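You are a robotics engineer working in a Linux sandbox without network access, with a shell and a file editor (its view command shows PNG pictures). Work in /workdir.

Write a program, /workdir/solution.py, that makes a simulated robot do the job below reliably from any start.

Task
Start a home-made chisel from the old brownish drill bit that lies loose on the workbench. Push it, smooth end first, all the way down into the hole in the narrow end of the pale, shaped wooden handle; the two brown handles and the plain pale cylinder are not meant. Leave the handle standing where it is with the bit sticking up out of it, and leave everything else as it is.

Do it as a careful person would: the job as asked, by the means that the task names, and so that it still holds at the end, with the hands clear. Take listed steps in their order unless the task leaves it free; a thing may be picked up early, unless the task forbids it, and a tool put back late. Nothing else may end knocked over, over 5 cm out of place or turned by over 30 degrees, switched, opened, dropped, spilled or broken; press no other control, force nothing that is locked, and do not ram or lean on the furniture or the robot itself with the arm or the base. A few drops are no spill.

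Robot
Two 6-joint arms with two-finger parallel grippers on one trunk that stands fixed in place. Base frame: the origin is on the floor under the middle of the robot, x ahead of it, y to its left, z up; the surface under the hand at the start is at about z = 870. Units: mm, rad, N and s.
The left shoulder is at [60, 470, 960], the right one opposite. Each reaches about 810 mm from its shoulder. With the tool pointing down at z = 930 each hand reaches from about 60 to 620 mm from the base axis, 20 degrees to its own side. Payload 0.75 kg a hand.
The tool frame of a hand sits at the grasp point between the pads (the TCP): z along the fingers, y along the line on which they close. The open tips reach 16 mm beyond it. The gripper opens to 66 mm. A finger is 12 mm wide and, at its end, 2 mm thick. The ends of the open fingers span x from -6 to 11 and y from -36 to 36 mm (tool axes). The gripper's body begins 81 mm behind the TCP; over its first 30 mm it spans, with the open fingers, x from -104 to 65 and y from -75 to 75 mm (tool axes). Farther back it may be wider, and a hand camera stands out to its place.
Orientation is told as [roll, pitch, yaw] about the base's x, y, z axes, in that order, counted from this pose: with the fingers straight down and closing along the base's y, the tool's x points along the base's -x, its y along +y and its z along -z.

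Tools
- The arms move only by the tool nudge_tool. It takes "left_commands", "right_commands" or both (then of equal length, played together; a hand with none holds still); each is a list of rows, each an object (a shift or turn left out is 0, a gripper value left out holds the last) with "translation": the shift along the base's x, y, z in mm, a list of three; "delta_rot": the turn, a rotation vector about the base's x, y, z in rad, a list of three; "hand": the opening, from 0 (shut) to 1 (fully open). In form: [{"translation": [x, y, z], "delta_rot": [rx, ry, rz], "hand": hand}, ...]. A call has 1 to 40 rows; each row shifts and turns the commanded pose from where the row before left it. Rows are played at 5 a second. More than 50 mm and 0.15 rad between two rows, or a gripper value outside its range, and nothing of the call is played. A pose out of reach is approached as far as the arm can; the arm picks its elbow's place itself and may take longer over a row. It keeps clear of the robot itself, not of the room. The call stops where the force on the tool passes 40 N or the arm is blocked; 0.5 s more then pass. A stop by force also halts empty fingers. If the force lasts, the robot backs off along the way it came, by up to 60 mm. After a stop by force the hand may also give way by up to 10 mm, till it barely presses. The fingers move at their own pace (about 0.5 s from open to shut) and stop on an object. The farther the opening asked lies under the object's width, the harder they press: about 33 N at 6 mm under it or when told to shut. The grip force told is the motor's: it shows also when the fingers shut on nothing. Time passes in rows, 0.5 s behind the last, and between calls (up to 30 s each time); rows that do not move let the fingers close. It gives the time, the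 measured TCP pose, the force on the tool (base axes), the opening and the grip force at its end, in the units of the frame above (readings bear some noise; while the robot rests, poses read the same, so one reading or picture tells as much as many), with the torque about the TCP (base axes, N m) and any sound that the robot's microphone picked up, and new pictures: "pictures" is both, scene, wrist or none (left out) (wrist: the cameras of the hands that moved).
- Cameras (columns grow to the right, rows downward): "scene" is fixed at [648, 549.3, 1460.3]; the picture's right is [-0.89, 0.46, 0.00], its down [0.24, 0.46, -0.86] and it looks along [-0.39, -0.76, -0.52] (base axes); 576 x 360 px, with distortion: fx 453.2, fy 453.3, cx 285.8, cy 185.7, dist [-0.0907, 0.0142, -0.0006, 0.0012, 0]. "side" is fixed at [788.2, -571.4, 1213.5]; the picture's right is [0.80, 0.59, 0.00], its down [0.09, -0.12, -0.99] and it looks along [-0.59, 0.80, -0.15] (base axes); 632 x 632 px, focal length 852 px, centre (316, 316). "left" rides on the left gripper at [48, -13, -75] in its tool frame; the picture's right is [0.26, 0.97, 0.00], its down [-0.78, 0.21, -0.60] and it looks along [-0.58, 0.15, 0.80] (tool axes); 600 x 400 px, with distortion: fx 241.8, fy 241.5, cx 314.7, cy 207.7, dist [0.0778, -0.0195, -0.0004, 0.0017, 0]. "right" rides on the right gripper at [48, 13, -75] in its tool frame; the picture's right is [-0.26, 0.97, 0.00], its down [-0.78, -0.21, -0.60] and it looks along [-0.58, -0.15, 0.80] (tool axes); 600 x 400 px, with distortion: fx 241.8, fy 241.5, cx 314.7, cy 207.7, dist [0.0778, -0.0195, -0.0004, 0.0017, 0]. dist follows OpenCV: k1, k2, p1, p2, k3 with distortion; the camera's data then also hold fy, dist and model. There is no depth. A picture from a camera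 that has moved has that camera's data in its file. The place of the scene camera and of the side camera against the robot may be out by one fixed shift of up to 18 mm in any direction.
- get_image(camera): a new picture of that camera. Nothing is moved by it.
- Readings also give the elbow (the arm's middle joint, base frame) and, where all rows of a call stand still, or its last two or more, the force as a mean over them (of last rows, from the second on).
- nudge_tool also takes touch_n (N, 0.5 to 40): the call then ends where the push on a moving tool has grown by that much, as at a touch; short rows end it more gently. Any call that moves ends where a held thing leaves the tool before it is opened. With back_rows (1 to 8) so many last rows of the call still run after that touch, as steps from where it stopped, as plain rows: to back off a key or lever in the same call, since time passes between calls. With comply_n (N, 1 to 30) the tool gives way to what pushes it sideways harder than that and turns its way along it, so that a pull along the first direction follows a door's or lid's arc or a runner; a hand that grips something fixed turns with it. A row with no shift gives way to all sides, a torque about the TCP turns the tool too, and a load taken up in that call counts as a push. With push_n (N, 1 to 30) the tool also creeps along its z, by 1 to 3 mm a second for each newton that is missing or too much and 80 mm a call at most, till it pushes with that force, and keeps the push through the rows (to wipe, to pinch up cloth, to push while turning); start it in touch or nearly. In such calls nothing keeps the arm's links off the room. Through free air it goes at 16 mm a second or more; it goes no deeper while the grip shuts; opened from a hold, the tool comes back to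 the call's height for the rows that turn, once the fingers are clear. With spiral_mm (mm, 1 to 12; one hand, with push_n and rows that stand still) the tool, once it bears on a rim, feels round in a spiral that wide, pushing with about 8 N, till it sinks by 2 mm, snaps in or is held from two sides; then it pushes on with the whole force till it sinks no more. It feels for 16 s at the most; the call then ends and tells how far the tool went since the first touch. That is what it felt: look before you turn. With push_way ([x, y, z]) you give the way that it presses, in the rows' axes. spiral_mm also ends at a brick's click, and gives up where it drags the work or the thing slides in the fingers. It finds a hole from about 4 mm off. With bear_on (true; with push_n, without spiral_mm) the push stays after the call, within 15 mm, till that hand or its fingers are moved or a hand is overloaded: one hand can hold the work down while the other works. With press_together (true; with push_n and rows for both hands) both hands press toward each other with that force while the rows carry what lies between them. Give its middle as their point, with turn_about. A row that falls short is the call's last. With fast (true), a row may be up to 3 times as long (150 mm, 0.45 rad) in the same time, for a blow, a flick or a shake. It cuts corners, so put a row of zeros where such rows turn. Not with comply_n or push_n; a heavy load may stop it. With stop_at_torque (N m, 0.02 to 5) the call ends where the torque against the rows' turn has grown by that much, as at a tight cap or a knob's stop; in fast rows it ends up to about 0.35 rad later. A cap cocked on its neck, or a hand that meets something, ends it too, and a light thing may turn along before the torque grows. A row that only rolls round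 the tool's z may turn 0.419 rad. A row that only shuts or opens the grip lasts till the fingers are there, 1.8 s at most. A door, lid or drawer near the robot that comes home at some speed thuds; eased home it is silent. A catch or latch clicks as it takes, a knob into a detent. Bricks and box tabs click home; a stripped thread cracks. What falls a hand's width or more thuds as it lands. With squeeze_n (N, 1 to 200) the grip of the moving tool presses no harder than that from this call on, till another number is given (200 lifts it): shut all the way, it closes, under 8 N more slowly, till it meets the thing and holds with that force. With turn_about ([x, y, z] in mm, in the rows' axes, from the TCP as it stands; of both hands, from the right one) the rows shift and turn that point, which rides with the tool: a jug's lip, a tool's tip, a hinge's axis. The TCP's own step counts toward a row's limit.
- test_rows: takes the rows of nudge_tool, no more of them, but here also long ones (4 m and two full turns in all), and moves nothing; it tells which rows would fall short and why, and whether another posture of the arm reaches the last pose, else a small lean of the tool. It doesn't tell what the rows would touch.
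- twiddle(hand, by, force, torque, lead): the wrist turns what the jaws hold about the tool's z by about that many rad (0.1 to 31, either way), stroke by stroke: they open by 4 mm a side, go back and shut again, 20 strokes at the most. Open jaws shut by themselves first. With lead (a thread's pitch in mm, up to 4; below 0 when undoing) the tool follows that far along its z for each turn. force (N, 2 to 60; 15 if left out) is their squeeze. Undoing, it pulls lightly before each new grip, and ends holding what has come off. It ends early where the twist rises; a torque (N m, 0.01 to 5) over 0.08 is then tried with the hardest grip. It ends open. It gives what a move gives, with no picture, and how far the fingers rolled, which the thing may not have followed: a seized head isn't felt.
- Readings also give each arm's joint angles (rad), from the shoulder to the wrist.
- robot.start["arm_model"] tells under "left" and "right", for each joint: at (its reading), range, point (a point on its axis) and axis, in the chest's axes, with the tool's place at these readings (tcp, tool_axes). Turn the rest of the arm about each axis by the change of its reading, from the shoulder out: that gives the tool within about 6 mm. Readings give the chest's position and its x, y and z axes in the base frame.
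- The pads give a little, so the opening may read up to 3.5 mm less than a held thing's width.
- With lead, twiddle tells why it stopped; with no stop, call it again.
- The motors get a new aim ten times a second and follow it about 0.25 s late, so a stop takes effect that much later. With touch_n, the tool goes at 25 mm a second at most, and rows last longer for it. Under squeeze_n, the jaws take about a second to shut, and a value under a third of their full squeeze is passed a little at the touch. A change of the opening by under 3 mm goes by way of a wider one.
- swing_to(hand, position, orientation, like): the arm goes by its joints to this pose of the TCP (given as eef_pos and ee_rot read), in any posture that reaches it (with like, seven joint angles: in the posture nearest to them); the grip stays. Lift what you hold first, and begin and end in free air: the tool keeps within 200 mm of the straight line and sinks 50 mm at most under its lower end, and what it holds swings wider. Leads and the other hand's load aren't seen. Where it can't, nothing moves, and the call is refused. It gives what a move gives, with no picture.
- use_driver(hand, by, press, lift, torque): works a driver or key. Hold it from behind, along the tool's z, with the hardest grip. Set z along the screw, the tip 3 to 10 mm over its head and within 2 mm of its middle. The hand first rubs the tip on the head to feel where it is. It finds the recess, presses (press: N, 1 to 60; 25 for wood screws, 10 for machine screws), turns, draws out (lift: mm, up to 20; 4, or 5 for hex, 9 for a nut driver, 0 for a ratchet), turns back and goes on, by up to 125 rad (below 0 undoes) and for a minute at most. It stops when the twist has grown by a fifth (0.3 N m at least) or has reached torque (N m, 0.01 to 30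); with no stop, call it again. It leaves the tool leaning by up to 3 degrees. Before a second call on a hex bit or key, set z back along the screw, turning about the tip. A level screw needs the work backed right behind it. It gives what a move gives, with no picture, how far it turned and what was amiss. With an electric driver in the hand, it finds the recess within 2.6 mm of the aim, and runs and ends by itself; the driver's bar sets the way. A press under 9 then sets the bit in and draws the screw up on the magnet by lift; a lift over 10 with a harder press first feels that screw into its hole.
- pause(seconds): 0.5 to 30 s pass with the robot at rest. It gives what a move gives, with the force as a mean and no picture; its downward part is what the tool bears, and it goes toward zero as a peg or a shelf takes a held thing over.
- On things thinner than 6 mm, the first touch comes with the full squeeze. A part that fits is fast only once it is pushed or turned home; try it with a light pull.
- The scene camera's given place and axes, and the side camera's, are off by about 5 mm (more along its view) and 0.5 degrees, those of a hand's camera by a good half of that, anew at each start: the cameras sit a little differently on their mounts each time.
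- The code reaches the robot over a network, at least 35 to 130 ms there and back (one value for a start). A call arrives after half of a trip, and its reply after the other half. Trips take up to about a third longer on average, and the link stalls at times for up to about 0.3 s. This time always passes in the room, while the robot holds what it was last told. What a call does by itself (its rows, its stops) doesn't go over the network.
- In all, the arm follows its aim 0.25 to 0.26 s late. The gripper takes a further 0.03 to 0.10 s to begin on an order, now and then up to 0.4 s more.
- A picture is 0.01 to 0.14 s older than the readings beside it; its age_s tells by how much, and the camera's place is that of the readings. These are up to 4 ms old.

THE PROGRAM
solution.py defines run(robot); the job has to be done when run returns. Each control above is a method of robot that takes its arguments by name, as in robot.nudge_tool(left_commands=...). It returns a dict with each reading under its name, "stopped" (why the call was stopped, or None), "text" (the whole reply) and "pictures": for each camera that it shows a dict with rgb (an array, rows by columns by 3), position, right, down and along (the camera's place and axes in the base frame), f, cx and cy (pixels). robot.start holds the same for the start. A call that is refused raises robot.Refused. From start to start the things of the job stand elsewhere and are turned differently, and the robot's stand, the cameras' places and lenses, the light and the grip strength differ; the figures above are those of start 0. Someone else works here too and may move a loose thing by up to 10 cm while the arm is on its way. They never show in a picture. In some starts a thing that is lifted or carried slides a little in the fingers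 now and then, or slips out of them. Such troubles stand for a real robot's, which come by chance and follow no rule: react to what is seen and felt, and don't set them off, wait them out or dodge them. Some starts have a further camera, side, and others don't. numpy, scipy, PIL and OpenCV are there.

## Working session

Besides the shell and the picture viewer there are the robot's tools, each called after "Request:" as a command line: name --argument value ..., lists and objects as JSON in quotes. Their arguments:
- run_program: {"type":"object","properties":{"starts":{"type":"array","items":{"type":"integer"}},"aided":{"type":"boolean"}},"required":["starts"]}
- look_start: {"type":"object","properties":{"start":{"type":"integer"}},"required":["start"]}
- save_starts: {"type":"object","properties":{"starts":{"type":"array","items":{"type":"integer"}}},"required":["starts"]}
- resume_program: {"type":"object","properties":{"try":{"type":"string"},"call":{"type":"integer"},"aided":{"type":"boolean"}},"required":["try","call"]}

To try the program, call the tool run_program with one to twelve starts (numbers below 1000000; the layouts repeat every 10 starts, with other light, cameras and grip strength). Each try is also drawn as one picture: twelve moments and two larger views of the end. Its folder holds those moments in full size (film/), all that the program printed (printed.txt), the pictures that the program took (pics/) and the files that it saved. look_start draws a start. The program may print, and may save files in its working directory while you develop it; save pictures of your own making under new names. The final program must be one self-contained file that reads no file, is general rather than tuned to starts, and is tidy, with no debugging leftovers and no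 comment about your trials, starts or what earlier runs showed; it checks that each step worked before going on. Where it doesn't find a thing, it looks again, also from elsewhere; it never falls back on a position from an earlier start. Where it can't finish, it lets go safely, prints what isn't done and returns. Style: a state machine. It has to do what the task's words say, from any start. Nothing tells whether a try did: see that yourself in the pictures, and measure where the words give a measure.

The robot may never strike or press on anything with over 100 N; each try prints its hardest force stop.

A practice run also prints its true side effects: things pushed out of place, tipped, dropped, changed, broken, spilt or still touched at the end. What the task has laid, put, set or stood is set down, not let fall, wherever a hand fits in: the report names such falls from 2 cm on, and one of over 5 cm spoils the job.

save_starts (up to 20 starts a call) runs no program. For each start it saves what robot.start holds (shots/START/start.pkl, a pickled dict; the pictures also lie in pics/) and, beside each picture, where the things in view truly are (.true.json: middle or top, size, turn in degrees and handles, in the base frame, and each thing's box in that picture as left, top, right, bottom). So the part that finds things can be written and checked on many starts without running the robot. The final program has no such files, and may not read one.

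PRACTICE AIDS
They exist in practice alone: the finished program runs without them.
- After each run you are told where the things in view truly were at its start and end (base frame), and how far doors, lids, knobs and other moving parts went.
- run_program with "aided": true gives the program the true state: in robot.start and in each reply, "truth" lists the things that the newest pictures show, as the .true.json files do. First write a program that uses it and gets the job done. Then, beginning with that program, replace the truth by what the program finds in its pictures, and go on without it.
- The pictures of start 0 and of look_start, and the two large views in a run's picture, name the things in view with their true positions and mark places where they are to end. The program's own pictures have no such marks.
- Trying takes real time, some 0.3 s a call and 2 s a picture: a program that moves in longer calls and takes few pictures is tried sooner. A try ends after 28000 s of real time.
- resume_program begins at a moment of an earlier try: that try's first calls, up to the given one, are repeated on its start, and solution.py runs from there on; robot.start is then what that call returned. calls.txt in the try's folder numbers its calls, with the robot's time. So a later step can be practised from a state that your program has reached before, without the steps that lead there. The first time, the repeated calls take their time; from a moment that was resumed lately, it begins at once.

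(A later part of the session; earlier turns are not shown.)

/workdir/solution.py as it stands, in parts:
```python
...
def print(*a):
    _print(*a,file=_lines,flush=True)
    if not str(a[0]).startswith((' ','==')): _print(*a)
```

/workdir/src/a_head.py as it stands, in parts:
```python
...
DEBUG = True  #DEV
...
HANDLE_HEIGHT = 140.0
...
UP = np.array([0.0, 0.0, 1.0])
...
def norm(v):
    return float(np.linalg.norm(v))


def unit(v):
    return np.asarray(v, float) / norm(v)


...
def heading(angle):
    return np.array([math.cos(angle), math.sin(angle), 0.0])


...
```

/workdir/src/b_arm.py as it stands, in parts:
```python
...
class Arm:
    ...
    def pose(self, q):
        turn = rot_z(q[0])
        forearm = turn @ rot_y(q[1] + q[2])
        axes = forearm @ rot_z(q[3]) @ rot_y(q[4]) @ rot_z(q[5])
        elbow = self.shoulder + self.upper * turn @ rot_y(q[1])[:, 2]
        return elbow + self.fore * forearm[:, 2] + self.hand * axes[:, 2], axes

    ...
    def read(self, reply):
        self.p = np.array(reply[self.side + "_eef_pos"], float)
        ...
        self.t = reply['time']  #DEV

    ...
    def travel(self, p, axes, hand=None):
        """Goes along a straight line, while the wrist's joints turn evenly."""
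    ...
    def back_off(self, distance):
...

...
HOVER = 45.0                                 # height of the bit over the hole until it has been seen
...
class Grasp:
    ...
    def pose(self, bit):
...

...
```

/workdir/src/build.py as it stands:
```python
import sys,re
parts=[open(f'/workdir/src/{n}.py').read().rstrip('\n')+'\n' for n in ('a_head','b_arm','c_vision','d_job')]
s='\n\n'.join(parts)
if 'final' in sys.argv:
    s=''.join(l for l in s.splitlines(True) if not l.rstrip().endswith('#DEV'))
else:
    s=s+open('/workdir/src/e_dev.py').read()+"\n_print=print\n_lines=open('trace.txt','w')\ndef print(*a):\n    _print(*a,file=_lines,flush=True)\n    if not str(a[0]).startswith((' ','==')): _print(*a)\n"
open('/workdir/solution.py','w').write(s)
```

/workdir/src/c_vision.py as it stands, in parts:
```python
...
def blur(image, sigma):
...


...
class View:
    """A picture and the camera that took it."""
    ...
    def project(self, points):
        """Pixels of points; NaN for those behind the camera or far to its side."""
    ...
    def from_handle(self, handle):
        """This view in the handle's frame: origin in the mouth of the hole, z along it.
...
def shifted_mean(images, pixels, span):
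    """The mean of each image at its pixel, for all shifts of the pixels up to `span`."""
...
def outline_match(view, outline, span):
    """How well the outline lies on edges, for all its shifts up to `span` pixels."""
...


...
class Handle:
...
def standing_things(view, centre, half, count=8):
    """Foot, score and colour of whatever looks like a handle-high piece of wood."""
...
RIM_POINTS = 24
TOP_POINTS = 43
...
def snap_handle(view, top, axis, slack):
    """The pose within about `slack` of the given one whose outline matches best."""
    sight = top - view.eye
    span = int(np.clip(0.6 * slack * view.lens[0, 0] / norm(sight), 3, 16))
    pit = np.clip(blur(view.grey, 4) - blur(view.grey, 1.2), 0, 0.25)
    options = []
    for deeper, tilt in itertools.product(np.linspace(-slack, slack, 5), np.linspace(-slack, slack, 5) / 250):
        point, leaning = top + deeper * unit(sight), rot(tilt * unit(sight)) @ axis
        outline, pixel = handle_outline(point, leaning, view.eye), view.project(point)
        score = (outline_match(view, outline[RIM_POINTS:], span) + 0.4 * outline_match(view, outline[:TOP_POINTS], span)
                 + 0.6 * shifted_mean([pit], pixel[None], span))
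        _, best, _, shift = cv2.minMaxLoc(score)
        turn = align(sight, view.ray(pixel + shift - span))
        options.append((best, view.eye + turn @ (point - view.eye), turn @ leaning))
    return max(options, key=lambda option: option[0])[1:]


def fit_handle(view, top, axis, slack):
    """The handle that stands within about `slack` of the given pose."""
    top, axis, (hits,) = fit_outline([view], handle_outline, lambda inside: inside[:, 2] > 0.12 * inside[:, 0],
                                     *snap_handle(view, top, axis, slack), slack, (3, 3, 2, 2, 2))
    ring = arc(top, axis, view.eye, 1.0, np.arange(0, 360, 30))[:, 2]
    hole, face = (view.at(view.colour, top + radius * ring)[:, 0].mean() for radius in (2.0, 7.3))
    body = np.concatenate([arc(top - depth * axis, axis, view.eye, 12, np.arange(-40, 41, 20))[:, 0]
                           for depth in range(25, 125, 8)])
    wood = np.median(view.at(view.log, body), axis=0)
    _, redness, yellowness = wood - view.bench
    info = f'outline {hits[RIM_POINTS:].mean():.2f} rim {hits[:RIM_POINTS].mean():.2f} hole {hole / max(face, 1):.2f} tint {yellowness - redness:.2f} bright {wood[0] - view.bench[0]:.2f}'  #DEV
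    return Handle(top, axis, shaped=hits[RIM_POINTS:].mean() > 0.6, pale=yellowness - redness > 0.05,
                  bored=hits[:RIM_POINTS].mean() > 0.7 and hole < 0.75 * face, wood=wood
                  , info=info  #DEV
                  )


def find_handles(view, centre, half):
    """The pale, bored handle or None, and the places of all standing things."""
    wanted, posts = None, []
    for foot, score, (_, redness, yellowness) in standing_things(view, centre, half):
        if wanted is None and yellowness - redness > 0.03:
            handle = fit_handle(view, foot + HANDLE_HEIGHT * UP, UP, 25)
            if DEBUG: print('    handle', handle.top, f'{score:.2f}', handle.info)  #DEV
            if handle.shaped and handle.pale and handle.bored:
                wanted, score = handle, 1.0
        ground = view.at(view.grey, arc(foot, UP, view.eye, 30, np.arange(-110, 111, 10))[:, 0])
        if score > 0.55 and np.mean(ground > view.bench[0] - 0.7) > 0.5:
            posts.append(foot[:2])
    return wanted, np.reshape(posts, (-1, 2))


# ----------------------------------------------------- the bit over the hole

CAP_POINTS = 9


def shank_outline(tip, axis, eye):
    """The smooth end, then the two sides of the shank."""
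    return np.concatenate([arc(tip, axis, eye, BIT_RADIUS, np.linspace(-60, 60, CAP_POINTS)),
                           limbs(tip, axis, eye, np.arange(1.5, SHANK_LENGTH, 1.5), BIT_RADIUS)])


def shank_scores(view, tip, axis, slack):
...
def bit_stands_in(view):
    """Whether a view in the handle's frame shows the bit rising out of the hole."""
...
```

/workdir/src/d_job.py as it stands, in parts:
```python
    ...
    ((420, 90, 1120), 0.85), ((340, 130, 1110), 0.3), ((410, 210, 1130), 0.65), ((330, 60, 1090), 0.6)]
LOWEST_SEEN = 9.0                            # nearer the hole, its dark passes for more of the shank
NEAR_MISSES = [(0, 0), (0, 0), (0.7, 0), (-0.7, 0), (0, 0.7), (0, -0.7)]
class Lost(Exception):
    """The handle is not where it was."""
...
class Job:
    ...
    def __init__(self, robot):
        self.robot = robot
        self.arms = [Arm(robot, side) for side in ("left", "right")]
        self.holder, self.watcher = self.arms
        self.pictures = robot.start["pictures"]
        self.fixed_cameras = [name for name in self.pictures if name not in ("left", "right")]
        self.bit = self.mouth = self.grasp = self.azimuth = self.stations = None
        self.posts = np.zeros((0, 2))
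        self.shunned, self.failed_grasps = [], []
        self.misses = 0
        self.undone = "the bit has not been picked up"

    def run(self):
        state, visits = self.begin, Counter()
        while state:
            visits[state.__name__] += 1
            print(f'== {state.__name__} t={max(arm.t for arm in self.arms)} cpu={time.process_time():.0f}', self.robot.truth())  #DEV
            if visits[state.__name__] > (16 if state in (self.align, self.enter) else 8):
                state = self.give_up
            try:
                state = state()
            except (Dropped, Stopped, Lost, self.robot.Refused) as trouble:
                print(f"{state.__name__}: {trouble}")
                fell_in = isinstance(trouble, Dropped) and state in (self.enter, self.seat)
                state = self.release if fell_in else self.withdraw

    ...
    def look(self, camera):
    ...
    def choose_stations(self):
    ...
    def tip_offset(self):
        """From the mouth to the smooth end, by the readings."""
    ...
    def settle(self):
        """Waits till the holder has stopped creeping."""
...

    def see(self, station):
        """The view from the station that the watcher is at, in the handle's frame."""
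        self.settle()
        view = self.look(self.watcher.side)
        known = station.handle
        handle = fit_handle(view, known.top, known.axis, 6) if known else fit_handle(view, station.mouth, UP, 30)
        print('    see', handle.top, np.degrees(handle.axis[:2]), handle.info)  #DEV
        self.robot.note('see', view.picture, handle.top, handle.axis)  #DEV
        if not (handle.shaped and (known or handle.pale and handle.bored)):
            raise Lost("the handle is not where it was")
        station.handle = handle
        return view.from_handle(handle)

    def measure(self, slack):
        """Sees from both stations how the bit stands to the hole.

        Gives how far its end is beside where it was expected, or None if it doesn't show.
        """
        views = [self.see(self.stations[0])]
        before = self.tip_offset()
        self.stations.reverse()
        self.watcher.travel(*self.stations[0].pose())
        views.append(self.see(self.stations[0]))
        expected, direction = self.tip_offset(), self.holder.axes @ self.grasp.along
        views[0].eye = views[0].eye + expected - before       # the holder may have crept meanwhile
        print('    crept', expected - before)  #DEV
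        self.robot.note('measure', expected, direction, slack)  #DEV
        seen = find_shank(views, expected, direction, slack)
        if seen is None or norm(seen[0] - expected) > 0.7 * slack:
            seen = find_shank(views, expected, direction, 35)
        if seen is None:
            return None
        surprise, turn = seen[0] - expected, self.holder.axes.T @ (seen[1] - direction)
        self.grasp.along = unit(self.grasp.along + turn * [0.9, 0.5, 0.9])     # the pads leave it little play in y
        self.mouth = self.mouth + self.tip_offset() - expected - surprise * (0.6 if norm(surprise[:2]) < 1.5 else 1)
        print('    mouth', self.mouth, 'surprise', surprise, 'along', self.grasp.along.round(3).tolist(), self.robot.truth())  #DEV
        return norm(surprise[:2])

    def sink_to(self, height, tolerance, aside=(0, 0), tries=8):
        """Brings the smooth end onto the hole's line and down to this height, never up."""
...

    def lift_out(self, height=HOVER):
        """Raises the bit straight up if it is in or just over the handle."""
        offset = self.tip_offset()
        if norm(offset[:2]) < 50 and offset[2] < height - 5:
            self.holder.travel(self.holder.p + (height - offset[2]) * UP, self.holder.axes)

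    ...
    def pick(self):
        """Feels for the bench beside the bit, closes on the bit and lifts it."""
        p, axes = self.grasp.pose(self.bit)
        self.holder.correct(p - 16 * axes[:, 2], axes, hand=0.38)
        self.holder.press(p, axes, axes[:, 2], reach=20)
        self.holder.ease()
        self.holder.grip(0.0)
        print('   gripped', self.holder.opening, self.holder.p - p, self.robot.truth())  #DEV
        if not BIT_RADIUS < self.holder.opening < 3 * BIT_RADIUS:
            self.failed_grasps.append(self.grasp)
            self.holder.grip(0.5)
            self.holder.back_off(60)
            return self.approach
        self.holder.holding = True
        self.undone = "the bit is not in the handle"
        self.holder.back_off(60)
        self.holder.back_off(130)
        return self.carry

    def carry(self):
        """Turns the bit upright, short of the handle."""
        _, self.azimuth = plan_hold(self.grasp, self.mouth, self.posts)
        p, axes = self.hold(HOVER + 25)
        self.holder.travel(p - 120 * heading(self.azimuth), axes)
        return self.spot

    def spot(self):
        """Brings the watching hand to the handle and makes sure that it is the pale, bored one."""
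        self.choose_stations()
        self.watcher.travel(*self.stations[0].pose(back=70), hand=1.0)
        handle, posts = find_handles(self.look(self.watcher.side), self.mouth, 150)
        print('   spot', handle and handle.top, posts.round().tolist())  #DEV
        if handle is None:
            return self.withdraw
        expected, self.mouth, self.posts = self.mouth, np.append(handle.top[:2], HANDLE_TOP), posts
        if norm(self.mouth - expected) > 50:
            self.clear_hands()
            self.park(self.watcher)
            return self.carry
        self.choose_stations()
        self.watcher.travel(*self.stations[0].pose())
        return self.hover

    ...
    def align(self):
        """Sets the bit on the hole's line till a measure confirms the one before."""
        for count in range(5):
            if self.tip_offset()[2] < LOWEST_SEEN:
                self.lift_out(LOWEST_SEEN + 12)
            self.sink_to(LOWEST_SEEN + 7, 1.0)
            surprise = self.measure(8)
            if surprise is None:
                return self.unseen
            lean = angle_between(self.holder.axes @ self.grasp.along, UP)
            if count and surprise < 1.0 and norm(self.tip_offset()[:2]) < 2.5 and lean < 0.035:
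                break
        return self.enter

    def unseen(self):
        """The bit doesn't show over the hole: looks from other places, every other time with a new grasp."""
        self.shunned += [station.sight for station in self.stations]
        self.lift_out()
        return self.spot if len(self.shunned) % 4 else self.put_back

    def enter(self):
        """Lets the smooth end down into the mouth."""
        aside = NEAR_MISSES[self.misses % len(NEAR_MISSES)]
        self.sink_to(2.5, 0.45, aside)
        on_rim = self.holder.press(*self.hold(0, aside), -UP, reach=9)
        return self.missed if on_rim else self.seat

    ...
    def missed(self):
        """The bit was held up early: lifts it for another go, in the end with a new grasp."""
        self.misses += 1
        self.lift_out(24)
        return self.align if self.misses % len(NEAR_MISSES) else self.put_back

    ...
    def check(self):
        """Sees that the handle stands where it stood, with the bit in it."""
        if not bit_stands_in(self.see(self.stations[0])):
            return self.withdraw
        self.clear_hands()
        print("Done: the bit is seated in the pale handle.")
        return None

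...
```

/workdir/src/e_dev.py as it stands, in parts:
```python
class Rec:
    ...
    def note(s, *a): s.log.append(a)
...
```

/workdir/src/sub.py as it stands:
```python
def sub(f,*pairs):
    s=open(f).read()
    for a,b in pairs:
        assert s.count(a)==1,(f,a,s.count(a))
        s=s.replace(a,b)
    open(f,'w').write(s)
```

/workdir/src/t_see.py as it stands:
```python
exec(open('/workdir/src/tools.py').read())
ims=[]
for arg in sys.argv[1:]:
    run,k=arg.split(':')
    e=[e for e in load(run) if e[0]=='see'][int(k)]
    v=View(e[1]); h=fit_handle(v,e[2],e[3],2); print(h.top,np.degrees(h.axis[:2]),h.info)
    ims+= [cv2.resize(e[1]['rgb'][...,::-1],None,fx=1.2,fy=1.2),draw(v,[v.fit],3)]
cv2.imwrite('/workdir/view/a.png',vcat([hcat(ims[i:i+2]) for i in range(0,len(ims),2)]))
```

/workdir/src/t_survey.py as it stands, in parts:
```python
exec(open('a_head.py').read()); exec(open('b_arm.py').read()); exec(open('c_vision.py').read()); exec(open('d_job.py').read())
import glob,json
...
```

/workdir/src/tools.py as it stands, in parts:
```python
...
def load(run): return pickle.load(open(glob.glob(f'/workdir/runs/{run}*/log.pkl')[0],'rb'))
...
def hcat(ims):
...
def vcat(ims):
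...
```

```bash
cd /workdir/src; cat > /tmp/e3.py <<'E'
from sub import sub
sub('c_vision.py',
('''    return wanted, np.reshape(posts, (-1, 2))
''','''    return wanted, np.reshape(posts, (-1, 2))


def refind_handle(view, known, mouth, empty):
    """The pale handle in a close view, where it was known or else near `mouth`; None if it is gone."""
    guesses = [(foot + HANDLE_HEIGHT * UP, UP, 25) for foot, _, _ in standing_things(view, mouth, 45, count=3)]
    guesses = [(known.top, known.axis, 6), (known.top, known.axis, 20), *guesses] if known else guesses
    for guess in guesses + [(mouth, UP, 30)]:
        handle = fit_handle(view, *guess)
        if DEBUG: print('    see', handle.top, np.degrees(handle.axis[:2]), handle.info)  #DEV
        if handle.shaped and handle.pale and (handle.bored or not empty):
            return handle
    return None
'''))
sub('d_job.py',
('''    def see(self, station):''','''    def see(self, empty=True):'''),
('''        view = self.look(self.watcher.side)
        known = station.handle
        handle = fit_handle(view, known.top, known.axis, 6) if known else fit_handle(view, station.mouth, UP, 30)
        print('    see', handle.top, np.degrees(handle.axis[:2]), handle.info)  #DEV
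        self.robot.note('see', view.picture, handle.top, handle.axis)  #DEV
        if not (handle.shaped and (known or handle.pale and handle.bored)):
            raise Lost("the handle is not where it was")
        station.handle = handle
        return view.from_handle(handle)
''','''        station, view = self.stations[0], self.look(self.watcher.side)
        station.handle = refind_handle(view, station.handle, station.mouth, empty)
        self.robot.note('see', view.picture, *((station.handle.top, station.handle.axis) if station.handle else (station.mouth, UP)))  #DEV
        if station.handle is None:
            self.shunned.append(station.sight)
            raise Lost("the handle is not where it was")
        return view.from_handle(station.handle)
'''),
('views = [self.see(self.stations[0])]','views = [self.see()]'),
('views.append(self.see(self.stations[0]))','views.append(self.see())'),
('''        self.see(self.stations[0])
''','''        self.see(empty=False)
'''),
('bit_stands_in(self.see(self.stations[0]))','bit_stands_in(self.see(empty=False))'),
('''        self.shunned += [station.sight for station in self.stations]
        self.lift_out()
        return self.spot if len(self.shunned) % 4 else self.put_back''','''        self.shunned += [station.sight for station in self.stations]
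        self.lift_out()
        return self.spot if self.visits["unseen"] % 2 else self.put_back'''),
('''        self.misses = 0
''','''        self.visits = Counter()
'''),
('''        state, visits = self.begin, Counter()
        while state:
            visits[state.__name__] += 1''','''        state = self.begin
        while state:
            self.visits[state.__name__] += 1'''),
('if visits[state.__name__] >','if self.visits[state.__name__] >'),
('NEAR_MISSES[self.misses % len(NEAR_MISSES)]','NEAR_MISSES[self.visits["missed"] % len(NEAR_MISSES)]'),
('''        self.misses += 1
''',''),
('if self.misses % len','if self.visits["missed"] % len'),
('''        self.holder.back_off(60)
        self.holder.back_off(130)
''','''        self.robot.note('held', self.look(self.holder.side).picture)  #DEV
        self.holder.back_off(60)
        self.robot.note('held', self.look(self.holder.side).picture)  #DEV
        self.holder.back_off(130)
        self.robot.note('held', self.look(self.holder.side).picture)  #DEV
'''),
('''        self.holder.travel(p - 120 * heading(self.azimuth), axes)
''','''        self.holder.travel(p - 120 * heading(self.azimuth), axes)
        self.robot.note('held', self.look(self.holder.side).picture)  #DEV
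'''),
)
E
PYTHONPATH=. python3 /tmp/e3.py; python3 build.py; python3 - <<'E'
exec(open('/workdir/src/tools.py').read())
import io,contextlib
for d in sorted(glob.glob('/workdir/runs/01[56]*')):
    run=d.split('/')[-1]; out=[]
    for e in [e for e in load(run) if e[0]=='see'][:2]:
        o=io.StringIO()
        with contextlib.redirect_stdout(o): h=refind_handle(View(e[1]),None,np.r_[e[2][:2]+[8,-8],1010],True)
        out.append(f"{len(o.getvalue().splitlines())} {h and (h.top-e[2], h.info)}")
    print(run,*out,sep='\n   ')
E
```

```text
015_start2
   1 (array([ 0.1, -0.1, -0.1]), 'outline 0.96 rim 1.00 hole 0.52 tint 0.15 bright -0.35')
   1 (array([ 0.2, -0.4, -0.5]), 'outline 0.96 rim 1.00 hole 0.44 tint 0.13 bright -0.57')
015_start4
   1 (array([ 0.4,  0.2, -0.4]), 'outline 0.77 rim 1.00 hole 0.39 tint 0.13 bright -0.47')
   4 (array([-0.2, -0.2,  0.3]), 'outline 0.86 rim 0.79 hole 0.31 tint 0.13 bright -0.62')
015_start6
   1 (array([-0.2,  0.2,  0.2]), 'outline 0.98 rim 1.00 hole 0.55 tint 0.14 bright -0.34')
   1 (array([ 0.5, -1. , -1.2]), 'outline 0.98 rim 1.00 hole 0.46 tint 0.14 bright -0.41')
015_start7
015_start9
   1 (array([ 0.4,  0.3, -0.3]), 'outline 0.97 rim 1.00 hole 0.37 tint 0.13 bright -0.51')
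   1 (array([ 0.2,  0.6, -0.7]), 'outline 0.93 rim 1.00 hole 0.28 tint 0.13 bright -0.66')
016_start1
   1 (array([ 0.3,  0.2, -0.2]), 'outline 0.99 rim 1.00 hole 0.47 tint 0.15 bright -0.32')
   3 None
016_start3
   1 (array([-5.8, -4.9, -3.2]), 'outline 0.97 rim 1.00 hole 0.42 tint 0.14 bright -0.46')
   1 (array([-3.5, -3.5, -2.4]), 'outline 0.98 rim 1.00 hole 0.41 tint 0.14 bright -0.49')
016_start5
   1 (array([ 0.2,  0.1, -0.1]), 'outline 0.99 rim 1.00 hole 0.42 tint 0.14 bright -0.35')
   1 (array([-0., -0.,  0.]), 'outline 0.98 rim 1.00 hole 0.29 tint 0.13 bright -0.59')
016_start7
   1 (array([ 0., -0., -0.]), 'outline 1.00 rim 1.00 hole 0.50 tint 0.15 bright -0.44')
   1 (array([ 0., -0., -0.]), 'outline 0.93 rim 1.00 hole 0.45 tint 0.14 bright -0.51')
016_start8
   1 (array([-0.2, -0.1,  0.2]), 'outline 0.96 rim 1.00 hole 0.46 tint 0.13 bright -0.40')
   1 (array([-0.2, -0.3,  0.4]), 'outline 0.94 rim 0.92 hole 0.36 tint 0.13 bright -0.58')
```

```bash
cd /workdir/src; python3 t_see.py 016_start1:1 015_start4:1; grep -E '^    see|shank' ../runs/016_start1/trace.txt | cut -c1-190
```

```text
[ 560.9  -49.8 1000. ] [-7.4  3. ] outline 0.91 rim 1.00 hole 0.36 tint 0.12 bright -0.58
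[543.   15.9 991.5] [3.8 1.8] outline 0.87 rim 0.88 hole 0.31 tint 0.13 bright -0.62
    see [ 553.9  -40.4 1010.7] [-6.1  4.2] outline 0.99 rim 1.00 hole 0.47 tint 0.15 bright -0.32
    see [561.4 -49.  998.8] [-7.5  3. ] outline 0.92 rim 1.00 hole 0.36 tint 0.12 bright -0.58
    shank 1.99 prior [ 1.4 -0.7 45.8] rough [21.4 23.3 49.8] fit [20.96, 22.99, 49.92] tilt [ 1.7 -1.5] ['1.00/0.97', '0.89/1.00']
    shank 1.99 prior [ 1.4 -0.7 45.8] rough [21.4 23.3 49.8] fit [20.96, 22.99, 49.92] tilt [ 1.7 -1.5] ['1.00/0.97', '0.89/1.00']
    see [561.6 -47.7 997.1] [-6.7  5.1] outline 0.91 rim 0.88 hole 0.37 tint 0.12 bright -0.62
    see [ 552.5  -39.4 1010.5] [-6.   4.2] outline 0.97 rim 1.00 hole 0.45 tint 0.14 bright -0.38
    shank 1.60 prior [-1.2  0.1  9.1] rough [-1.7 -2.9  1.1] fit [-1.91, -3.14, 0.81] tilt [-0.4 -1.5] ['1.00/0.97', '0.44/0.85']
    shank 1.60 prior [-1.2  0.1  9.1] rough [-2.2 -2.9  1.1] fit [-1.95, -3.18, 0.87] tilt [-0.3 -1.5] ['1.00/0.97', '0.44/0.87']
    see [ 552.7  -39.6 1011. ] [-6.   4.2] outline 1.00 rim 1.00 hole 0.45 tint 0.14 bright -0.36
    see [562.  -47.6 997.1] [-6.7  5.2] outline 0.95 rim 1.00 hole 0.37 tint 0.13 bright -0.60
    shank 1.97 prior [ 0.4  2.6 21.2] rough [ 1.4  4.1 29.2] fit [1.19, 3.65, 29.77] tilt [-0.7 -0.1] ['1.00/0.95', '1.00/1.00']
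    shank 1.96 prior [ 0.4  2.6 21.2] rough [ 2.4  4.6 29.2] fit [1.22, 3.68, 29.75] tilt [-0.8 -0.2] ['1.00/0.97', '1.00/1.00']
    see [561.7 -47.4 997.1] [-6.7  5.2] outline 0.94 rim 1.00 hole 0.40 tint 0.13 bright -0.62
    see [ 552.4  -39.7 1011. ] [-6.1  4.1] outline 1.00 rim 1.00 hole 0.47 tint 0.14 bright -0.38
    shank 1.83 prior [ 0.8  0.6 10.6] rough [ 0.8  0.1 15.1] fit [0.64, 0.24, 15.13] tilt [-0.3 -0.1] ['1.00/1.00', '1.00/0.90']
    see [ 553.4  -39.3 1010.5] [-5.9  4.2] outline 0.98 rim 0.79 hole 0.69 tint 0.13 bright -0.42
    see [ 553.8  -39.4 1010.5] [-5.9  4.3] outline 0.97 rim 0.88 hole 0.66 tint 0.14 bright -0.30
```

View /workdir/view/a.png

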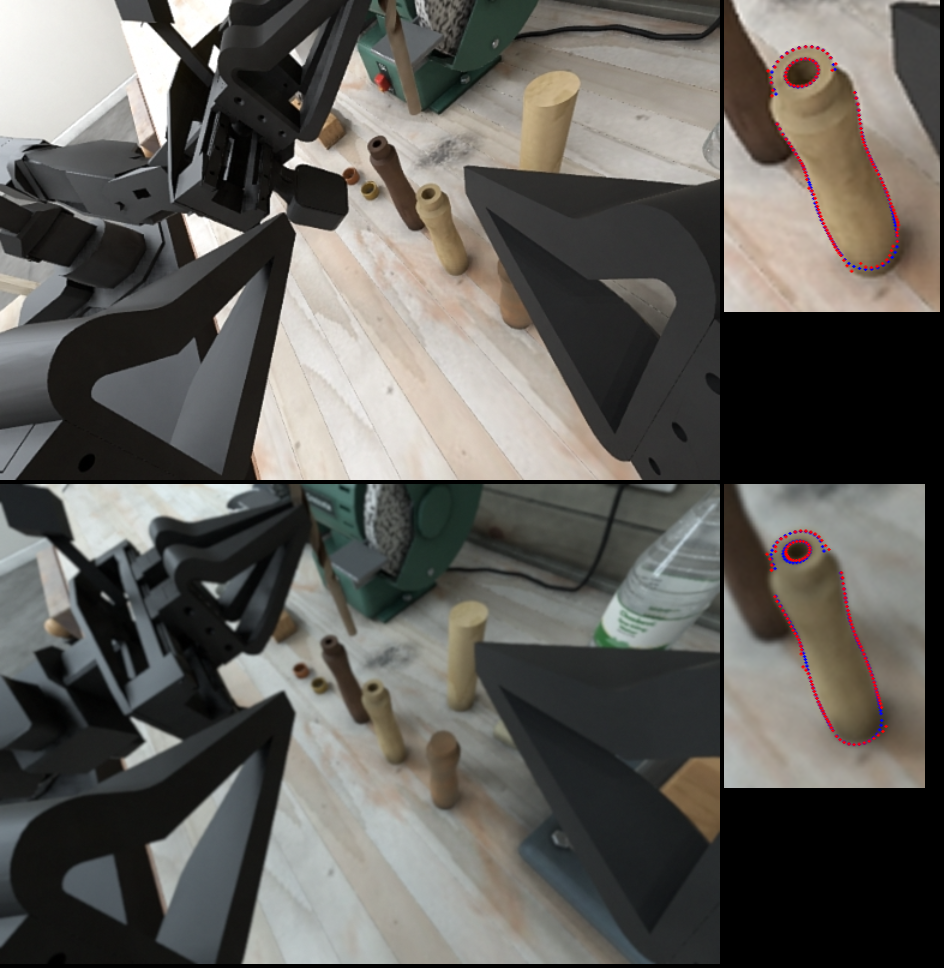

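```bash
cd /workdir/src; cat > /tmp/e4.py <<'E'
from sub import sub
sub('c_vision.py',
('''    span = int(np.clip(0.6 * slack * view.lens[0, 0] / norm(sight), 3, 16))
    pit = np.clip(blur(view.grey, 4) - blur(view.grey, 1.2), 0, 0.25)
''','''    span = int(np.clip(slack * view.lens[0, 0] / norm(sight), 3, 36))
    pit = np.clip(blur(view.grey, 4) - blur(view.grey, 1.2), 0, 0.25)
    _, redness, yellowness = np.moveaxis(blur(view.log, 1.0) - view.bench, -1, 0)
    pale = np.clip((yellowness - redness) / 0.08, 0, 1)
'''),
('''np.linspace(-slack, slack, 5), np.linspace(-slack, slack, 5) / 250)''','''np.linspace(-slack, slack, 7), np.linspace(-slack, slack, 5) / 200)'''),
('''        score = (outline_match(view, outline[RIM_POINTS:], span) + 0.4 * outline_match(view, outline[:TOP_POINTS], span)
                 + 0.6 * shifted_mean([pit], pixel[None], span))
''','''        core = view.project(point - np.arange(15, HANDLE_HEIGHT, 15)[:, None] * leaning)
        score = (outline_match(view, outline[RIM_POINTS:], span) + 0.4 * outline_match(view, outline[:TOP_POINTS], span)
                 + 0.6 * shifted_mean([pit], pixel[None], span) + 0.3 * shifted_mean([pale] * len(core), core, span))
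'''))
sub('d_job.py',
('''            if self.tip_offset()[2] < LOWEST_SEEN:
                self.lift_out(LOWEST_SEEN + 12)
            self.sink_to(LOWEST_SEEN + 7, 1.0)
''','''            self.sink_to(LOWEST_SEEN + 7, 1.0)
            self.settle()
            self.lift_out(LOWEST_SEEN + 7, LOWEST_SEEN)
'''),
('''LOWEST_SEEN = 9.0 ''','''LOWEST_SEEN = 12.0'''),
('''    def lift_out(self, height=HOVER):
        """Raises the bit straight up if it is in or just over the handle."""
        offset = self.tip_offset()
        if norm(offset[:2]) < 50 and offset[2] < height - 5:''','''    def lift_out(self, height=HOVER, enough=HOVER - 5):
        """Raises the bit straight up if it is in the handle or not high enough over it."""
        offset = self.tip_offset()
        if norm(offset[:2]) < 50 and offset[2] < enough:'''),
('self.lift_out(24)','self.lift_out(24, 24)'),
)
E
PYTHONPATH=. python3 /tmp/e4.py; python3 build.py; cat > t_refind.py <<'E'
exec(open('/workdir/src/tools.py').read())
import io,contextlib
rng=np.random.default_rng(0)
for pat in sys.argv[1:]:
  for d in sorted(glob.glob(f'/workdir/runs/{pat}*')):
    run=d.split('/')[-1]; out=[]
    for e in [e for e in load(run) if e[0]=='see'][:2]:
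        v=View(e[1]); s=''
        for k in range(4):
            o=io.StringIO()
            with contextlib.redirect_stdout(o): h=refind_handle(v,None,np.r_[e[2][:2]+rng.normal(0,11,2),1010],True)
            s+=f" {len(o.getvalue().splitlines())}:{h and round(norm(h.top-e[2]),1)}"
        out.append(s)
    print(run,*out,sep=' |')
E
python3 t_refind.py 015 016;  python3 t_survey.py | sed -E 's/ b\[[^]]*\][-0-9]*c[0-9]*//g; s/ p[0-9]//g'
```

```text
015_start2 | 1:0.2 1:0.3 1:0.3 1:0.3 | 1:0.7 1:0.7 1:0.9 1:0.9
015_start4 | 1:0.6 1:0.6 1:0.6 1:0.7 | 1:0.2 4:None 1:0.9 1:0.3
015_start6 | 1:0.3 1:0.4 1:0.3 1:0.4 | 1:1.5 1:1.4 1:1.4 1:1.5
015_start7
015_start9 | 1:0.5 1:0.5 1:0.6 1:0.6 | 1:0.7 1:0.9 1:0.9 1:0.9
016_start1 | 1:0.2 1:0.2 1:0.2 1:0.1 | 3:None 2:None 4:1.4 4:1.7
016_start3 | 1:8.3 1:8.3 1:8.3 1:8.3 | 1:5.5 1:5.4 1:5.5 1:5.4
016_start5 | 1:0.1 1:0.2 1:0.2 1:0.2 | 1:0.0 1:0.3 1:0.0 1:0.0
016_start7 | 1:0.0 1:0.1 1:0.0 1:0.1 | 1:0.1 1:0.4 1:0.3 1:0.1
016_start8 | 1:0.1 1:0.2 1:0.2 1:0.2 | 1:2.4 1:2.0 1:0.7 1:0.6
0 sc: | ri: h[19 -9] | le: | si: 7.1s
1 sc: h[-6 -5] | ri: h[10 38] | le: | si: 4.4s
2 sc: h[ 6 -3] | ri: | le: | si: h[6 7] 4.1s
3 sc: h[  3 -14] | ri: h[ 31 -26] | le: | si: 5.2s
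4 sc: | ri: h[ 16 -36] | le: h[ 16 -12] | si: h[5 7] 5.1s
5 sc: | ri: h[6 7] | le: | si: 6.3s
6 sc: h[ 0 21] | ri: | le: h[ 21 -26] | si: h[ 2 -1] 5.9s
7 sc: h[-5 14] | ri: h[-9  3] | le: h[13  6] | si: 6.8s
8 sc: h[ -9 -15] | ri: h[ 20 -11] | le: | si: h[ 13 -36] 6.2s
9 sc: | ri: | le: | si: 6.5s
10 sc: h[-14  -4] | ri: h[ 17 -10] | le: | si: h[-2  4] 5.5s
11 sc: h[ 3 10] | ri: | le: h[ 68 -12] | si: h[  8 -17] 5.6s
12 sc: | ri: | le: | si: 6.2s
13 sc: h[-4  7] | ri: h[ 21 -21] | le: | si: h[-4 19] 5.1s
14 sc: h[  4 -25] | ri: h[ 14 -38] | le: | si: h[1 3] 5.3s
15 sc: h[ -5 -24] | ri: h[10  7] | le: | si: h[-6 14] 5.6s
16 sc: h[-11  22] | ri: | le: | si: h[ 2 -4] 5.8s
17 sc: h[ 13 -11] | ri: h[-1  0] | le: | si: h[4 0] 5.2s
18 sc: h[-2 -1] | ri: h[19 -7] | le: | si: h[4 9] 5.0s
19 sc: h[-5 -5] | ri: h[-12  11] | le: | si: h[ 25 -36] 6.4s
```

```bash
cd /workdir/src; python3 - <<'E'
exec(open('/workdir/src/tools.py').read())
e=[e for e in load('016_start1') if e[0]=='see'][1]
v=View(e[1]); print(e[2],np.degrees(e[3][:2]))
print([(f,round(s,2)) for f,s,c in standing_things(v,e[2],45,3)])
for d in ((0,0),(8,-8),(-10,5),(-5,-12)):
    m=np.r_[e[2][:2]+d,1010]
    t,a=snap_handle(v,m,UP,30); print('snap',t,np.degrees(a[:2]),v.project(t),v.project(e[2]),v.project(t-140*a),v.project(e[2]-140*e[3]))
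    h=fit_handle(v,m,UP,30); print(h.top,np.degrees(h.axis[:2]),h.info)
E
```

```text
[561.4 -49.  998.8] [-7.5  3. ]
[(array([567.4, -55. , 870. ]), 0.68), (array([561.4,  -4. , 870. ]), 0.4)]
snap [566.9 -43.9 990.2] [-4.2  4.2] [358.3 160.2] [356.4 161.1] [376.1 220.2] [378.4 217.6]
[561.9 -48.2 997.7] [-6.7  5.1] outline 0.95 rim 1.00 hole 0.36 tint 0.13 bright -0.59
snap [568.1 -38.9 983. ] [-2.   2.8] [356.6 161.1] [356.4 161.1] [370.1 219.9] [378.4 217.6]
[562.2 -48.  997.3] [-4.3  1.9] outline 0.44 rim 1.00 hole 0.36 tint 0.13 bright -0.47
snap [562.2 -48.5 998.4] [-6.1  4.9] [356.7 160.5] [356.4 161.1] [378.9 220.8] [378.4 217.6]
[561.8 -48.3 997.9] [-6.7  5.1] outline 0.95 rim 1.00 hole 0.36 tint 0.13 bright -0.59
snap [567.5 -43.1 988.4] [-4.9  1.7] [358.5 160.6] [356.4 161.1] [374.2 216.5] [378.4 217.6]
[561.3 -49.2 999. ] [-7.5  2.9] outline 0.92 rim 1.00 hole 0.35 tint 0.12 bright -0.58
```

```bash
cd /workdir/src; cat > /tmp/e5.py <<'E'
from sub import sub
sub('c_vision.py',
('''np.linspace(-slack, slack, 7), np.linspace(-slack, slack, 5) / 200)''','''np.linspace(-slack, slack, 7), np.linspace(-slack, slack, 7) / 150)'''),
('''def refind_handle(view, known, mouth, empty):
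    """The pale handle in a close view, where it was known or else near `mouth`; None if it is gone."""
    guesses = [(foot + HANDLE_HEIGHT * UP, UP, 25) for foot, _, _ in standing_things(view, mouth, 45, count=3)]
    guesses = [(known.top, known.axis, 6), (known.top, known.axis, 20), *guesses] if known else guesses
    for guess in guesses + [(mouth, UP, 30)]:
        handle = fit_handle(view, *guess)
''','''def refind_handle(view, known, empty):
    """The pale handle in a close view, at or near where it is known; None if it is gone."""
    guesses = [(known.top, known.axis, slack) for slack in (7, 25)]
    guesses += [(foot + HANDLE_HEIGHT * UP, UP, 25) for foot, _, _ in standing_things(view, known.top, 45, count=3)]
    for guess in guesses:
        handle = fit_handle(view, *guess)
'''))
sub('d_job.py',
('''        station.handle = refind_handle(view, station.handle, station.mouth, empty)
''','''        station.handle = refind_handle(view, station.handle or self.stations[1].handle, empty)
'''),
('''        self.choose_stations()
        self.watcher.travel(*self.stations[0].pose())
        return self.hover''','''        self.choose_stations()
        self.stations[0].handle = handle
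        self.watcher.travel(*self.stations[0].pose())
        return self.hover'''))
E
PYTHONPATH=. python3 /tmp/e5.py; python3 build.py; cat > t_refind.py <<'E'
exec(open('/workdir/src/tools.py').read())
import io,contextlib
rng=np.random.default_rng(0)
for pat in sys.argv[1:]:
  for d in sorted(glob.glob(f'/workdir/runs/{pat}*')):
    run=d.split('/')[-1]; out=[]
    S=[e for e in load(run) if e[0]=='see'][:2]
    for e,f in zip(S,S[::-1]):
        v=View(e[1]); s=''
        for k in range(4):
            o=io.StringIO()
            with contextlib.redirect_stdout(o): h=refind_handle(v,Handle(f[2]+rng.normal(0,5,3),unit(f[3]+rng.normal(0,0.04,3)),1,1,1,0),True)
            s+=f" {len(o.getvalue().splitlines())}:{h and round(norm(h.top-e[2]),1)}"
        out.append(s)
    print(run,*out,sep=' |')
E
python3 t_refind.py 015 016
```

```text
015_start2 | 1:2.1 1:2.6 2:0.8 1:3.2 | 1:1.1 1:0.2 1:3.4 1:0.1
015_start4 | 1:4.1 2:1.3 1:0.7 1:5.0 | 1:1.4 1:0.1 1:1.8 1:7.3
015_start6 | 1:0.3 1:0.3 2:0.5 1:2.0 | 1:0.5 1:0.4 1:0.3 1:0.9
015_start7
015_start9 | 1:0.8 1:1.9 1:3.0 2:0.7 | 1:5.0 2:0.2 1:0.7 1:1.0
016_start1 | 2:0.6 2:0.4 2:0.6 1:1.6 | 2:1.8 2:1.9 2:1.5 2:0.7
016_start3 | 2:7.5 2:8.0 1:7.0 2:8.1 | 1:4.9 2:5.3 2:4.8 1:4.8
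016_start5 | 2:0.1 1:0.4 2:1.1 2:0.0 | 1:1.7 2:0.2 1:0.8 1:0.5
016_start7 | 2:0.0 1:2.8 2:0.3 1:3.3 | 1:1.0 1:3.2 1:1.2 1:0.6
016_start8 | 1:0.4 1:1.1 1:0.3 2:0.3 | 1:3.5 1:6.1 1:1.9 1:0.5
```

```bash
cd /workdir/src; python3 - <<'E'
from sub import sub
sub('c_vision.py',("*snap_handle(view, top, axis, slack), slack, (3, 3, 2, 2, 2))","*snap_handle(view, top, axis, slack), 25, (3, 3, 3, 2, 2, 2))"))
E
python3 build.py; python3 t_refind.py 015 016
```

```text
015_start2 | 1:0.4 1:0.9 2:0.8 1:0.4 | 1:0.9 1:0.8 1:1.2 1:0.8
015_start4 | 1:1.0 2:1.3 1:0.6 1:0.6 | 1:0.4 1:0.2 1:0.1 1:0.4
015_start6 | 1:0.3 1:0.5 2:0.5 1:0.3 | 1:0.6 1:0.7 1:0.4 1:0.3
015_start7
015_start9 | 1:1.4 1:0.9 1:2.2 2:0.7 | 1:1.1 2:0.6 1:0.6 1:0.7
016_start1 | 2:0.6 2:0.3 2:0.8 1:0.3 | 2:1.8 2:1.9 2:1.5 2:0.8
016_start3 | 2:8.1 2:8.0 1:8.1 2:8.1 | 1:5.3 2:5.3 1:5.2 1:5.3
016_start5 | 2:0.2 1:0.0 2:1.1 2:0.0 | 1:0.2 2:0.2 1:0.1 1:0.1
016_start7 | 1:1.5 1:1.5 2:0.3 1:1.6 | 1:0.1 1:0.3 1:2.2 1:0.0
016_start8 | 1:0.9 1:0.3 1:0.2 2:0.3 | 1:0.5 1:0.2 1:0.9 1:0.5
```

Request:
run_program --starts '[3,13,17]' --aided true

```text
start 3: the program ran to its end; ended at 162 s after 128 calls; force stops 0; side effects: none; picture: runs/017_start3/film.png
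truly, at the start (base frame, mm): old drill bit middle [371.0, 87.0, 874.0], turned 47.0 degrees; ash chisel handle bore top [555.0, -50.0, 970.0], turned -90.0 degrees; cherry chisel handle middle [560.0, -130.0, 940.0], turned -90.0 degrees; ash chisel handle middle [555.0, -50.0, 940.0], turned -90.0 degrees; walnut chisel handle middle [560.0, 30.0, 940.0], turned -90.0 degrees; copper ferrule middle [540.0, 170.0, 877.0], turned -90.0 degrees; brass ferrule middle [545.0, 120.0, 877.0], turned -90.0 degrees; thick drill bit middle [565.0, 288.0, 939.0], turned 124.0 degrees; boring jig thumbscrew middle [581.0, -310.0, 1004.0], turned to 0.0 degrees (shut 0.0, open 900.0); right eye shield middle [671.0, 115.0, 1099.0], turned to -0.0 degrees (shut 0.0, open 70.0); medium drill bit middle [565.0, 330.0, 936.0], turned 93.0 degrees; thin drill bit middle [565.0, 372.0, 927.0], turned -84.0 degrees; spare handle blank middle [670.0, -50.0, 940.0], turned -90.0 degrees
truly, at the end (base frame, mm): old drill bit middle [555.0, -50.0, 1025.0], turned 55.0 degrees; ash chisel handle bore top [555.0, -50.0, 970.0], turned -90.0 degrees; boring jig thumbscrew middle [581.0, -310.0, 1004.0], turned to 0.0 degrees (shut 0.0, open 900.0); boring jig shoe middle [636.0, -310.0, 1004.0], slid to 0.0 (shut 0.0, open 5.0); cherry chisel handle middle [560.0, -130.0, 940.0], turned -90.0 degrees; walnut chisel handle middle [560.0, 30.0, 940.0], turned -90.0 degrees; ash chisel handle middle [555.0, -50.0, 940.0], turned -90.0 degrees; drill press chuck middle [660.0, -310.0, 1293.0], turned to 0.0 degrees (shut 0.0, open 360.0); right eye shield middle [671.0, 115.0, 1099.0], turned to -0.0 degrees (shut 0.0, open 70.0); brass ferrule middle [545.0, 120.0, 877.0], turned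 -90.0 degrees; drill press switch middle [606.0, -310.0, 1418.0], turned to -15.0 degrees (shut -15.0, open 15.0); spare handle blank middle [670.0, -50.0, 940.0], turned -90.0 degrees; drill press quill middle [660.0, -310.0, 1398.0], slid to -0.0 (shut 0.0, open 86.0); copper ferrule middle [540.0, 170.0, 877.0], turned -90.0 degrees; lid middle [810.0, -145.0, 1080.0], turned -90.0 degrees; foam wax pad middle [680.0, -135.0, 883.0]
truly, parts that move: boring jig thumbscrew turns from 0 (shut) to 900 (open) degrees: 0 at the start, 0 to 0 on the way, 0 at the end; right eye shield turns from 0 (shut) to 70 (open) degrees: -0 at the start, -0 to -0 on the way, -0 at the end; boring jig shoe slides from 0 (shut) to 5 (open) mm: 0 at the start, 0 to 0 on the way, 0 at the end; drill press chuck turns from 0 (shut) to 360 (open) degrees: 0 at the start, 0 to 0 on the way, 0 at the end; drill press switch turns from -15 (shut) to 15 (open) degrees: -15 at the start, -15 to -15 on the way, -15 at the end; drill press quill slides from 0 (shut) to 86 (open) mm: -0 at the start, -0 to -0 on the way, -0 at the end; grinder switch turns from -15 (shut) to 15 (open) degrees: -15 at the start, -15 to -15 on the way, -15 at the end; left eye shield turns from 0 (shut) to 70 (open) degrees: -0 at the start, -0 to -0 on the way, -0 at the end
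Done: the bit is seated in the pale handle.

start 13: the program ran to its end; ended at 178 s after 143 calls; force stops 0; side effects: none; picture: runs/017_start13/film.png
truly, at the start (base frame, mm): old drill bit middle [371.0, 87.0, 874.0], turned 47.0 degrees; ash chisel handle bore top [555.0, -50.0, 970.0], turned -90.0 degrees; cherry chisel handle middle [560.0, -130.0, 940.0], turned -90.0 degrees; ash chisel handle middle [555.0, -50.0, 940.0], turned -90.0 degrees; walnut chisel handle middle [560.0, 30.0, 940.0], turned -90.0 degrees; copper ferrule middle [540.0, 170.0, 877.0], turned -90.0 degrees; brass ferrule middle [545.0, 120.0, 877.0], turned -90.0 degrees; thick drill bit middle [565.0, 288.0, 939.0], turned 124.0 degrees; boring jig thumbscrew middle [581.0, -310.0, 1004.0], turned to 0.0 degrees (shut 0.0, open 900.0); right eye shield middle [670.0, 115.0, 1099.0], turned to -0.0 degrees (shut 0.0, open 70.0); medium drill bit middle [565.0, 330.0, 936.0], turned 93.0 degrees; thin drill bit middle [565.0, 372.0, 927.0], turned -84.0 degrees
truly, at the end (base frame, mm): old drill bit middle [555.0, -50.0, 1025.0], turned 107.0 degrees; ash chisel handle bore top [555.0, -50.0, 970.0], turned -90.0 degrees; boring jig thumbscrew middle [581.0, -310.0, 1004.0], turned to 0.0 degrees (shut 0.0, open 900.0); cherry chisel handle middle [560.0, -130.0, 940.0], turned -90.0 degrees; ash chisel handle middle [555.0, -50.0, 940.0], turned -90.0 degrees; walnut chisel handle middle [560.0, 30.0, 940.0], turned -90.0 degrees; boring jig shoe middle [637.0, -310.0, 1004.0], slid to 0.0 (shut 0.0, open 5.0); drill press chuck middle [660.0, -310.0, 1293.0], turned to 0.0 degrees (shut 0.0, open 360.0); right eye shield middle [670.0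, 115.0, 1099.0], turned to -0.0 degrees (shut 0.0, open 70.0); brass ferrule middle [545.0, 120.0, 877.0], turned -90.0 degrees; spare handle blank middle [670.0, -50.0, 940.0], turned -90.0 degrees; copper ferrule middle [540.0, 170.0, 877.0], turned -90.0 degrees; foam wax pad middle [680.0, -135.0, 883.0]; drill press quill middle [660.0, -310.0, 1398.0], slid to -0.0 (shut 0.0, open 86.0); lid middle [810.0, -145.0, 1080.0], turned -90.0 degrees; drill press feed lever middle [710.0, -218.0, 1410.0], turned to -0.0 degrees (shut 0.0, open 130.0)
truly, parts that move: boring jig thumbscrew turns from 0 (shut) to 900 (open) degrees: 0 at the start, 0 to 0 on the way, 0 at the end; right eye shield turns from 0 (shut) to 70 (open) degrees: -0 at the start, -0 to -0 on the way, -0 at the end; boring jig shoe slides from 0 (shut) to 5 (open) mm: 0 at the start, 0 to 0 on the way, 0 at the end; drill press chuck turns from 0 (shut) to 360 (open) degrees: 0 at the start, 0 to 0 on the way, 0 at the end; grinder switch turns from -15 (shut) to 15 (open) degrees: -15 at the start, -15 to -15 on the way, -15 at the end; drill press quill slides from 0 (shut) to 86 (open) mm: -0 at the start, -0 to -0 on the way, -0 at the end; grinding wheels turns from 0 (shut) to 360 (open) degrees: 0 at the start, 0 to 0 on the way, 0 at the end; drill press feed lever turns from 0 (shut) to 130 (open) degrees: -0 at the start, -0 to -0 on the way, -0 at the end
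Done: the bit is seated in the pale handle.

start 17: the program ran to its end; ended at 164 s after 129 calls; force stops 0; side effects: none; picture: runs/017_start17/film.png
truly, at the start (base frame, mm): old drill bit middle [360.0, 6.0, 874.0], turned 24.0 degrees; ash chisel handle bore top [605.0, -50.0, 970.0], turned -90.0 degrees; cherry chisel handle middle [610.0, -130.0, 940.0], turned -90.0 degrees; ash chisel handle middle [605.0, -50.0, 940.0], turned -90.0 degrees; walnut chisel handle middle [610.0, 30.0, 940.0], turned -90.0 degrees; copper ferrule middle [590.0, 170.0, 877.0], turned -90.0 degrees; brass ferrule middle [595.0, 120.0, 877.0], turned -90.0 degrees; boring jig thumbscrew middle [631.0, -310.0, 1004.0], turned to 0.0 degrees (shut 0.0, open 900.0); thick drill bit middle [615.0, 288.0, 939.0], turned 124.0 degrees
truly, at the end (base frame, mm): old drill bit middle [604.0, -51.0, 1025.0], turned 120.0 degrees; ash chisel handle bore top [605.0, -50.0, 970.0], turned -90.0 degrees; right eye shield middle [721.0, 115.0, 1099.0], turned to -0.0 degrees (shut 0.0, open 70.0); cherry chisel handle middle [610.0, -130.0, 940.0], turned -90.0 degrees; ash chisel handle middle [605.0, -50.0, 940.0], turned -90.0 degrees; walnut chisel handle middle [610.0, 30.0, 940.0], turned -90.0 degrees; brass ferrule middle [595.0, 120.0, 877.0], turned -90.0 degrees; copper ferrule middle [590.0, 170.0, 877.0], turned -90.0 degrees; boring jig thumbscrew middle [631.0, -310.0, 1004.0], turned to 0.0 degrees (shut 0.0, open 900.0); thick drill bit middle [615.0, 288.0, 939.0], turned 124.0 degrees; spare handle blank middle [720.0, -50.0, 940.0], turned -90.0 degrees; medium drill bit middle [615.0, 330.0, 936.0], turned 93.0 degrees; boring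 jig shoe middle [686.0, -310.0, 1004.0], slid to 0.0 (shut 0.0, open 5.0); left eye shield middle [721.0, 385.0, 1099.0], turned to -0.0 degrees (shut 0.0, open 70.0); grinding wheels middle [810.0, 250.0, 1020.0], turned to 0.0 degrees (shut 0.0, open 360.0); grinder switch middle [726.0, 250.0, 908.0], turned to -15.0 degrees (shut -15.0, open 15.0)
truly, parts that move: boring jig thumbscrew turns from 0 (shut) to 900 (open) degrees: 0 at the start, 0 to 0 on the way, 0 at the end; left eye shield turns from 0 (shut) to 70 (open) degrees: -0 at the start, -0 to -0 on the way, -0 at the end; right eye shield turns from 0 (shut) to 70 (open) degrees: -0 at the start, -0 to -0 on the way, -0 at the end; boring jig shoe slides from 0 (shut) to 5 (open) mm: 0 at the start, 0 to 0 on the way, 0 at the end; drill press chuck turns from 0 (shut) to 360 (open) degrees: 0 at the start, 0 to 0 on the way, 0 at the end; drill press quill slides from 0 (shut) to 86 (open) mm: -0 at the start, -0 to -0 on the way, -0 at the end; grinder switch turns from -15 (shut) to 15 (open) degrees: -15 at the start, -15 to -15 on the way, -15 at the end; grinding wheels turns from 0 (shut) to 360 (open) degrees: 0 at the start, 0 to 0 on the way, 0 at the end
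Done: the bit is seated in the pale handle.
```

```bash
cd /workdir/src; python3 t_sum.py 017; cat > t_held.py <<'E'
exec(open('/workdir/src/tools.py').read())
rows=[]
for run in sys.argv[1:]:
    H=[e[1] for e in load(run) if e[0]=='held']
    rows.append(hcat([cv2.resize(p['rgb'][150:290,250:380,::-1],None,fx=2.5,fy=2.5,interpolation=cv2.INTER_CUBIC) for p in H[:4]]))
cv2.imwrite('/workdir/view/a.png',vcat(rows))
E
python3 t_held.py 017_start3 017_start13 017_start17
```

```text
017_start13 <0.1 left -7 0 0 20> approach <-1.8 left -7 0 0 20> descend pick <g6.4> carry@37 spot hover m align m m m enter seat <d42> release@158 check <0.67> "Done: the bit is seated in the pale handle."
017_start17 <0.4 right 8 0 0 20> approach <-1.7 right 8 0 0 20> descend pick <g6.6> carry@39 spot hover m align m m enter seat <d40> release@146 check <0.70> "Done: the bit is seated in the pale handle."
017_start3 <0.8 left -15 0 0 20> approach <-1.3 left -15 0 0 20> descend pick <g6.2> carry@39 spot hover m align m m enter seat <d42> release@145 check <0.66> "Done: the bit is seated in the pale handle."
```

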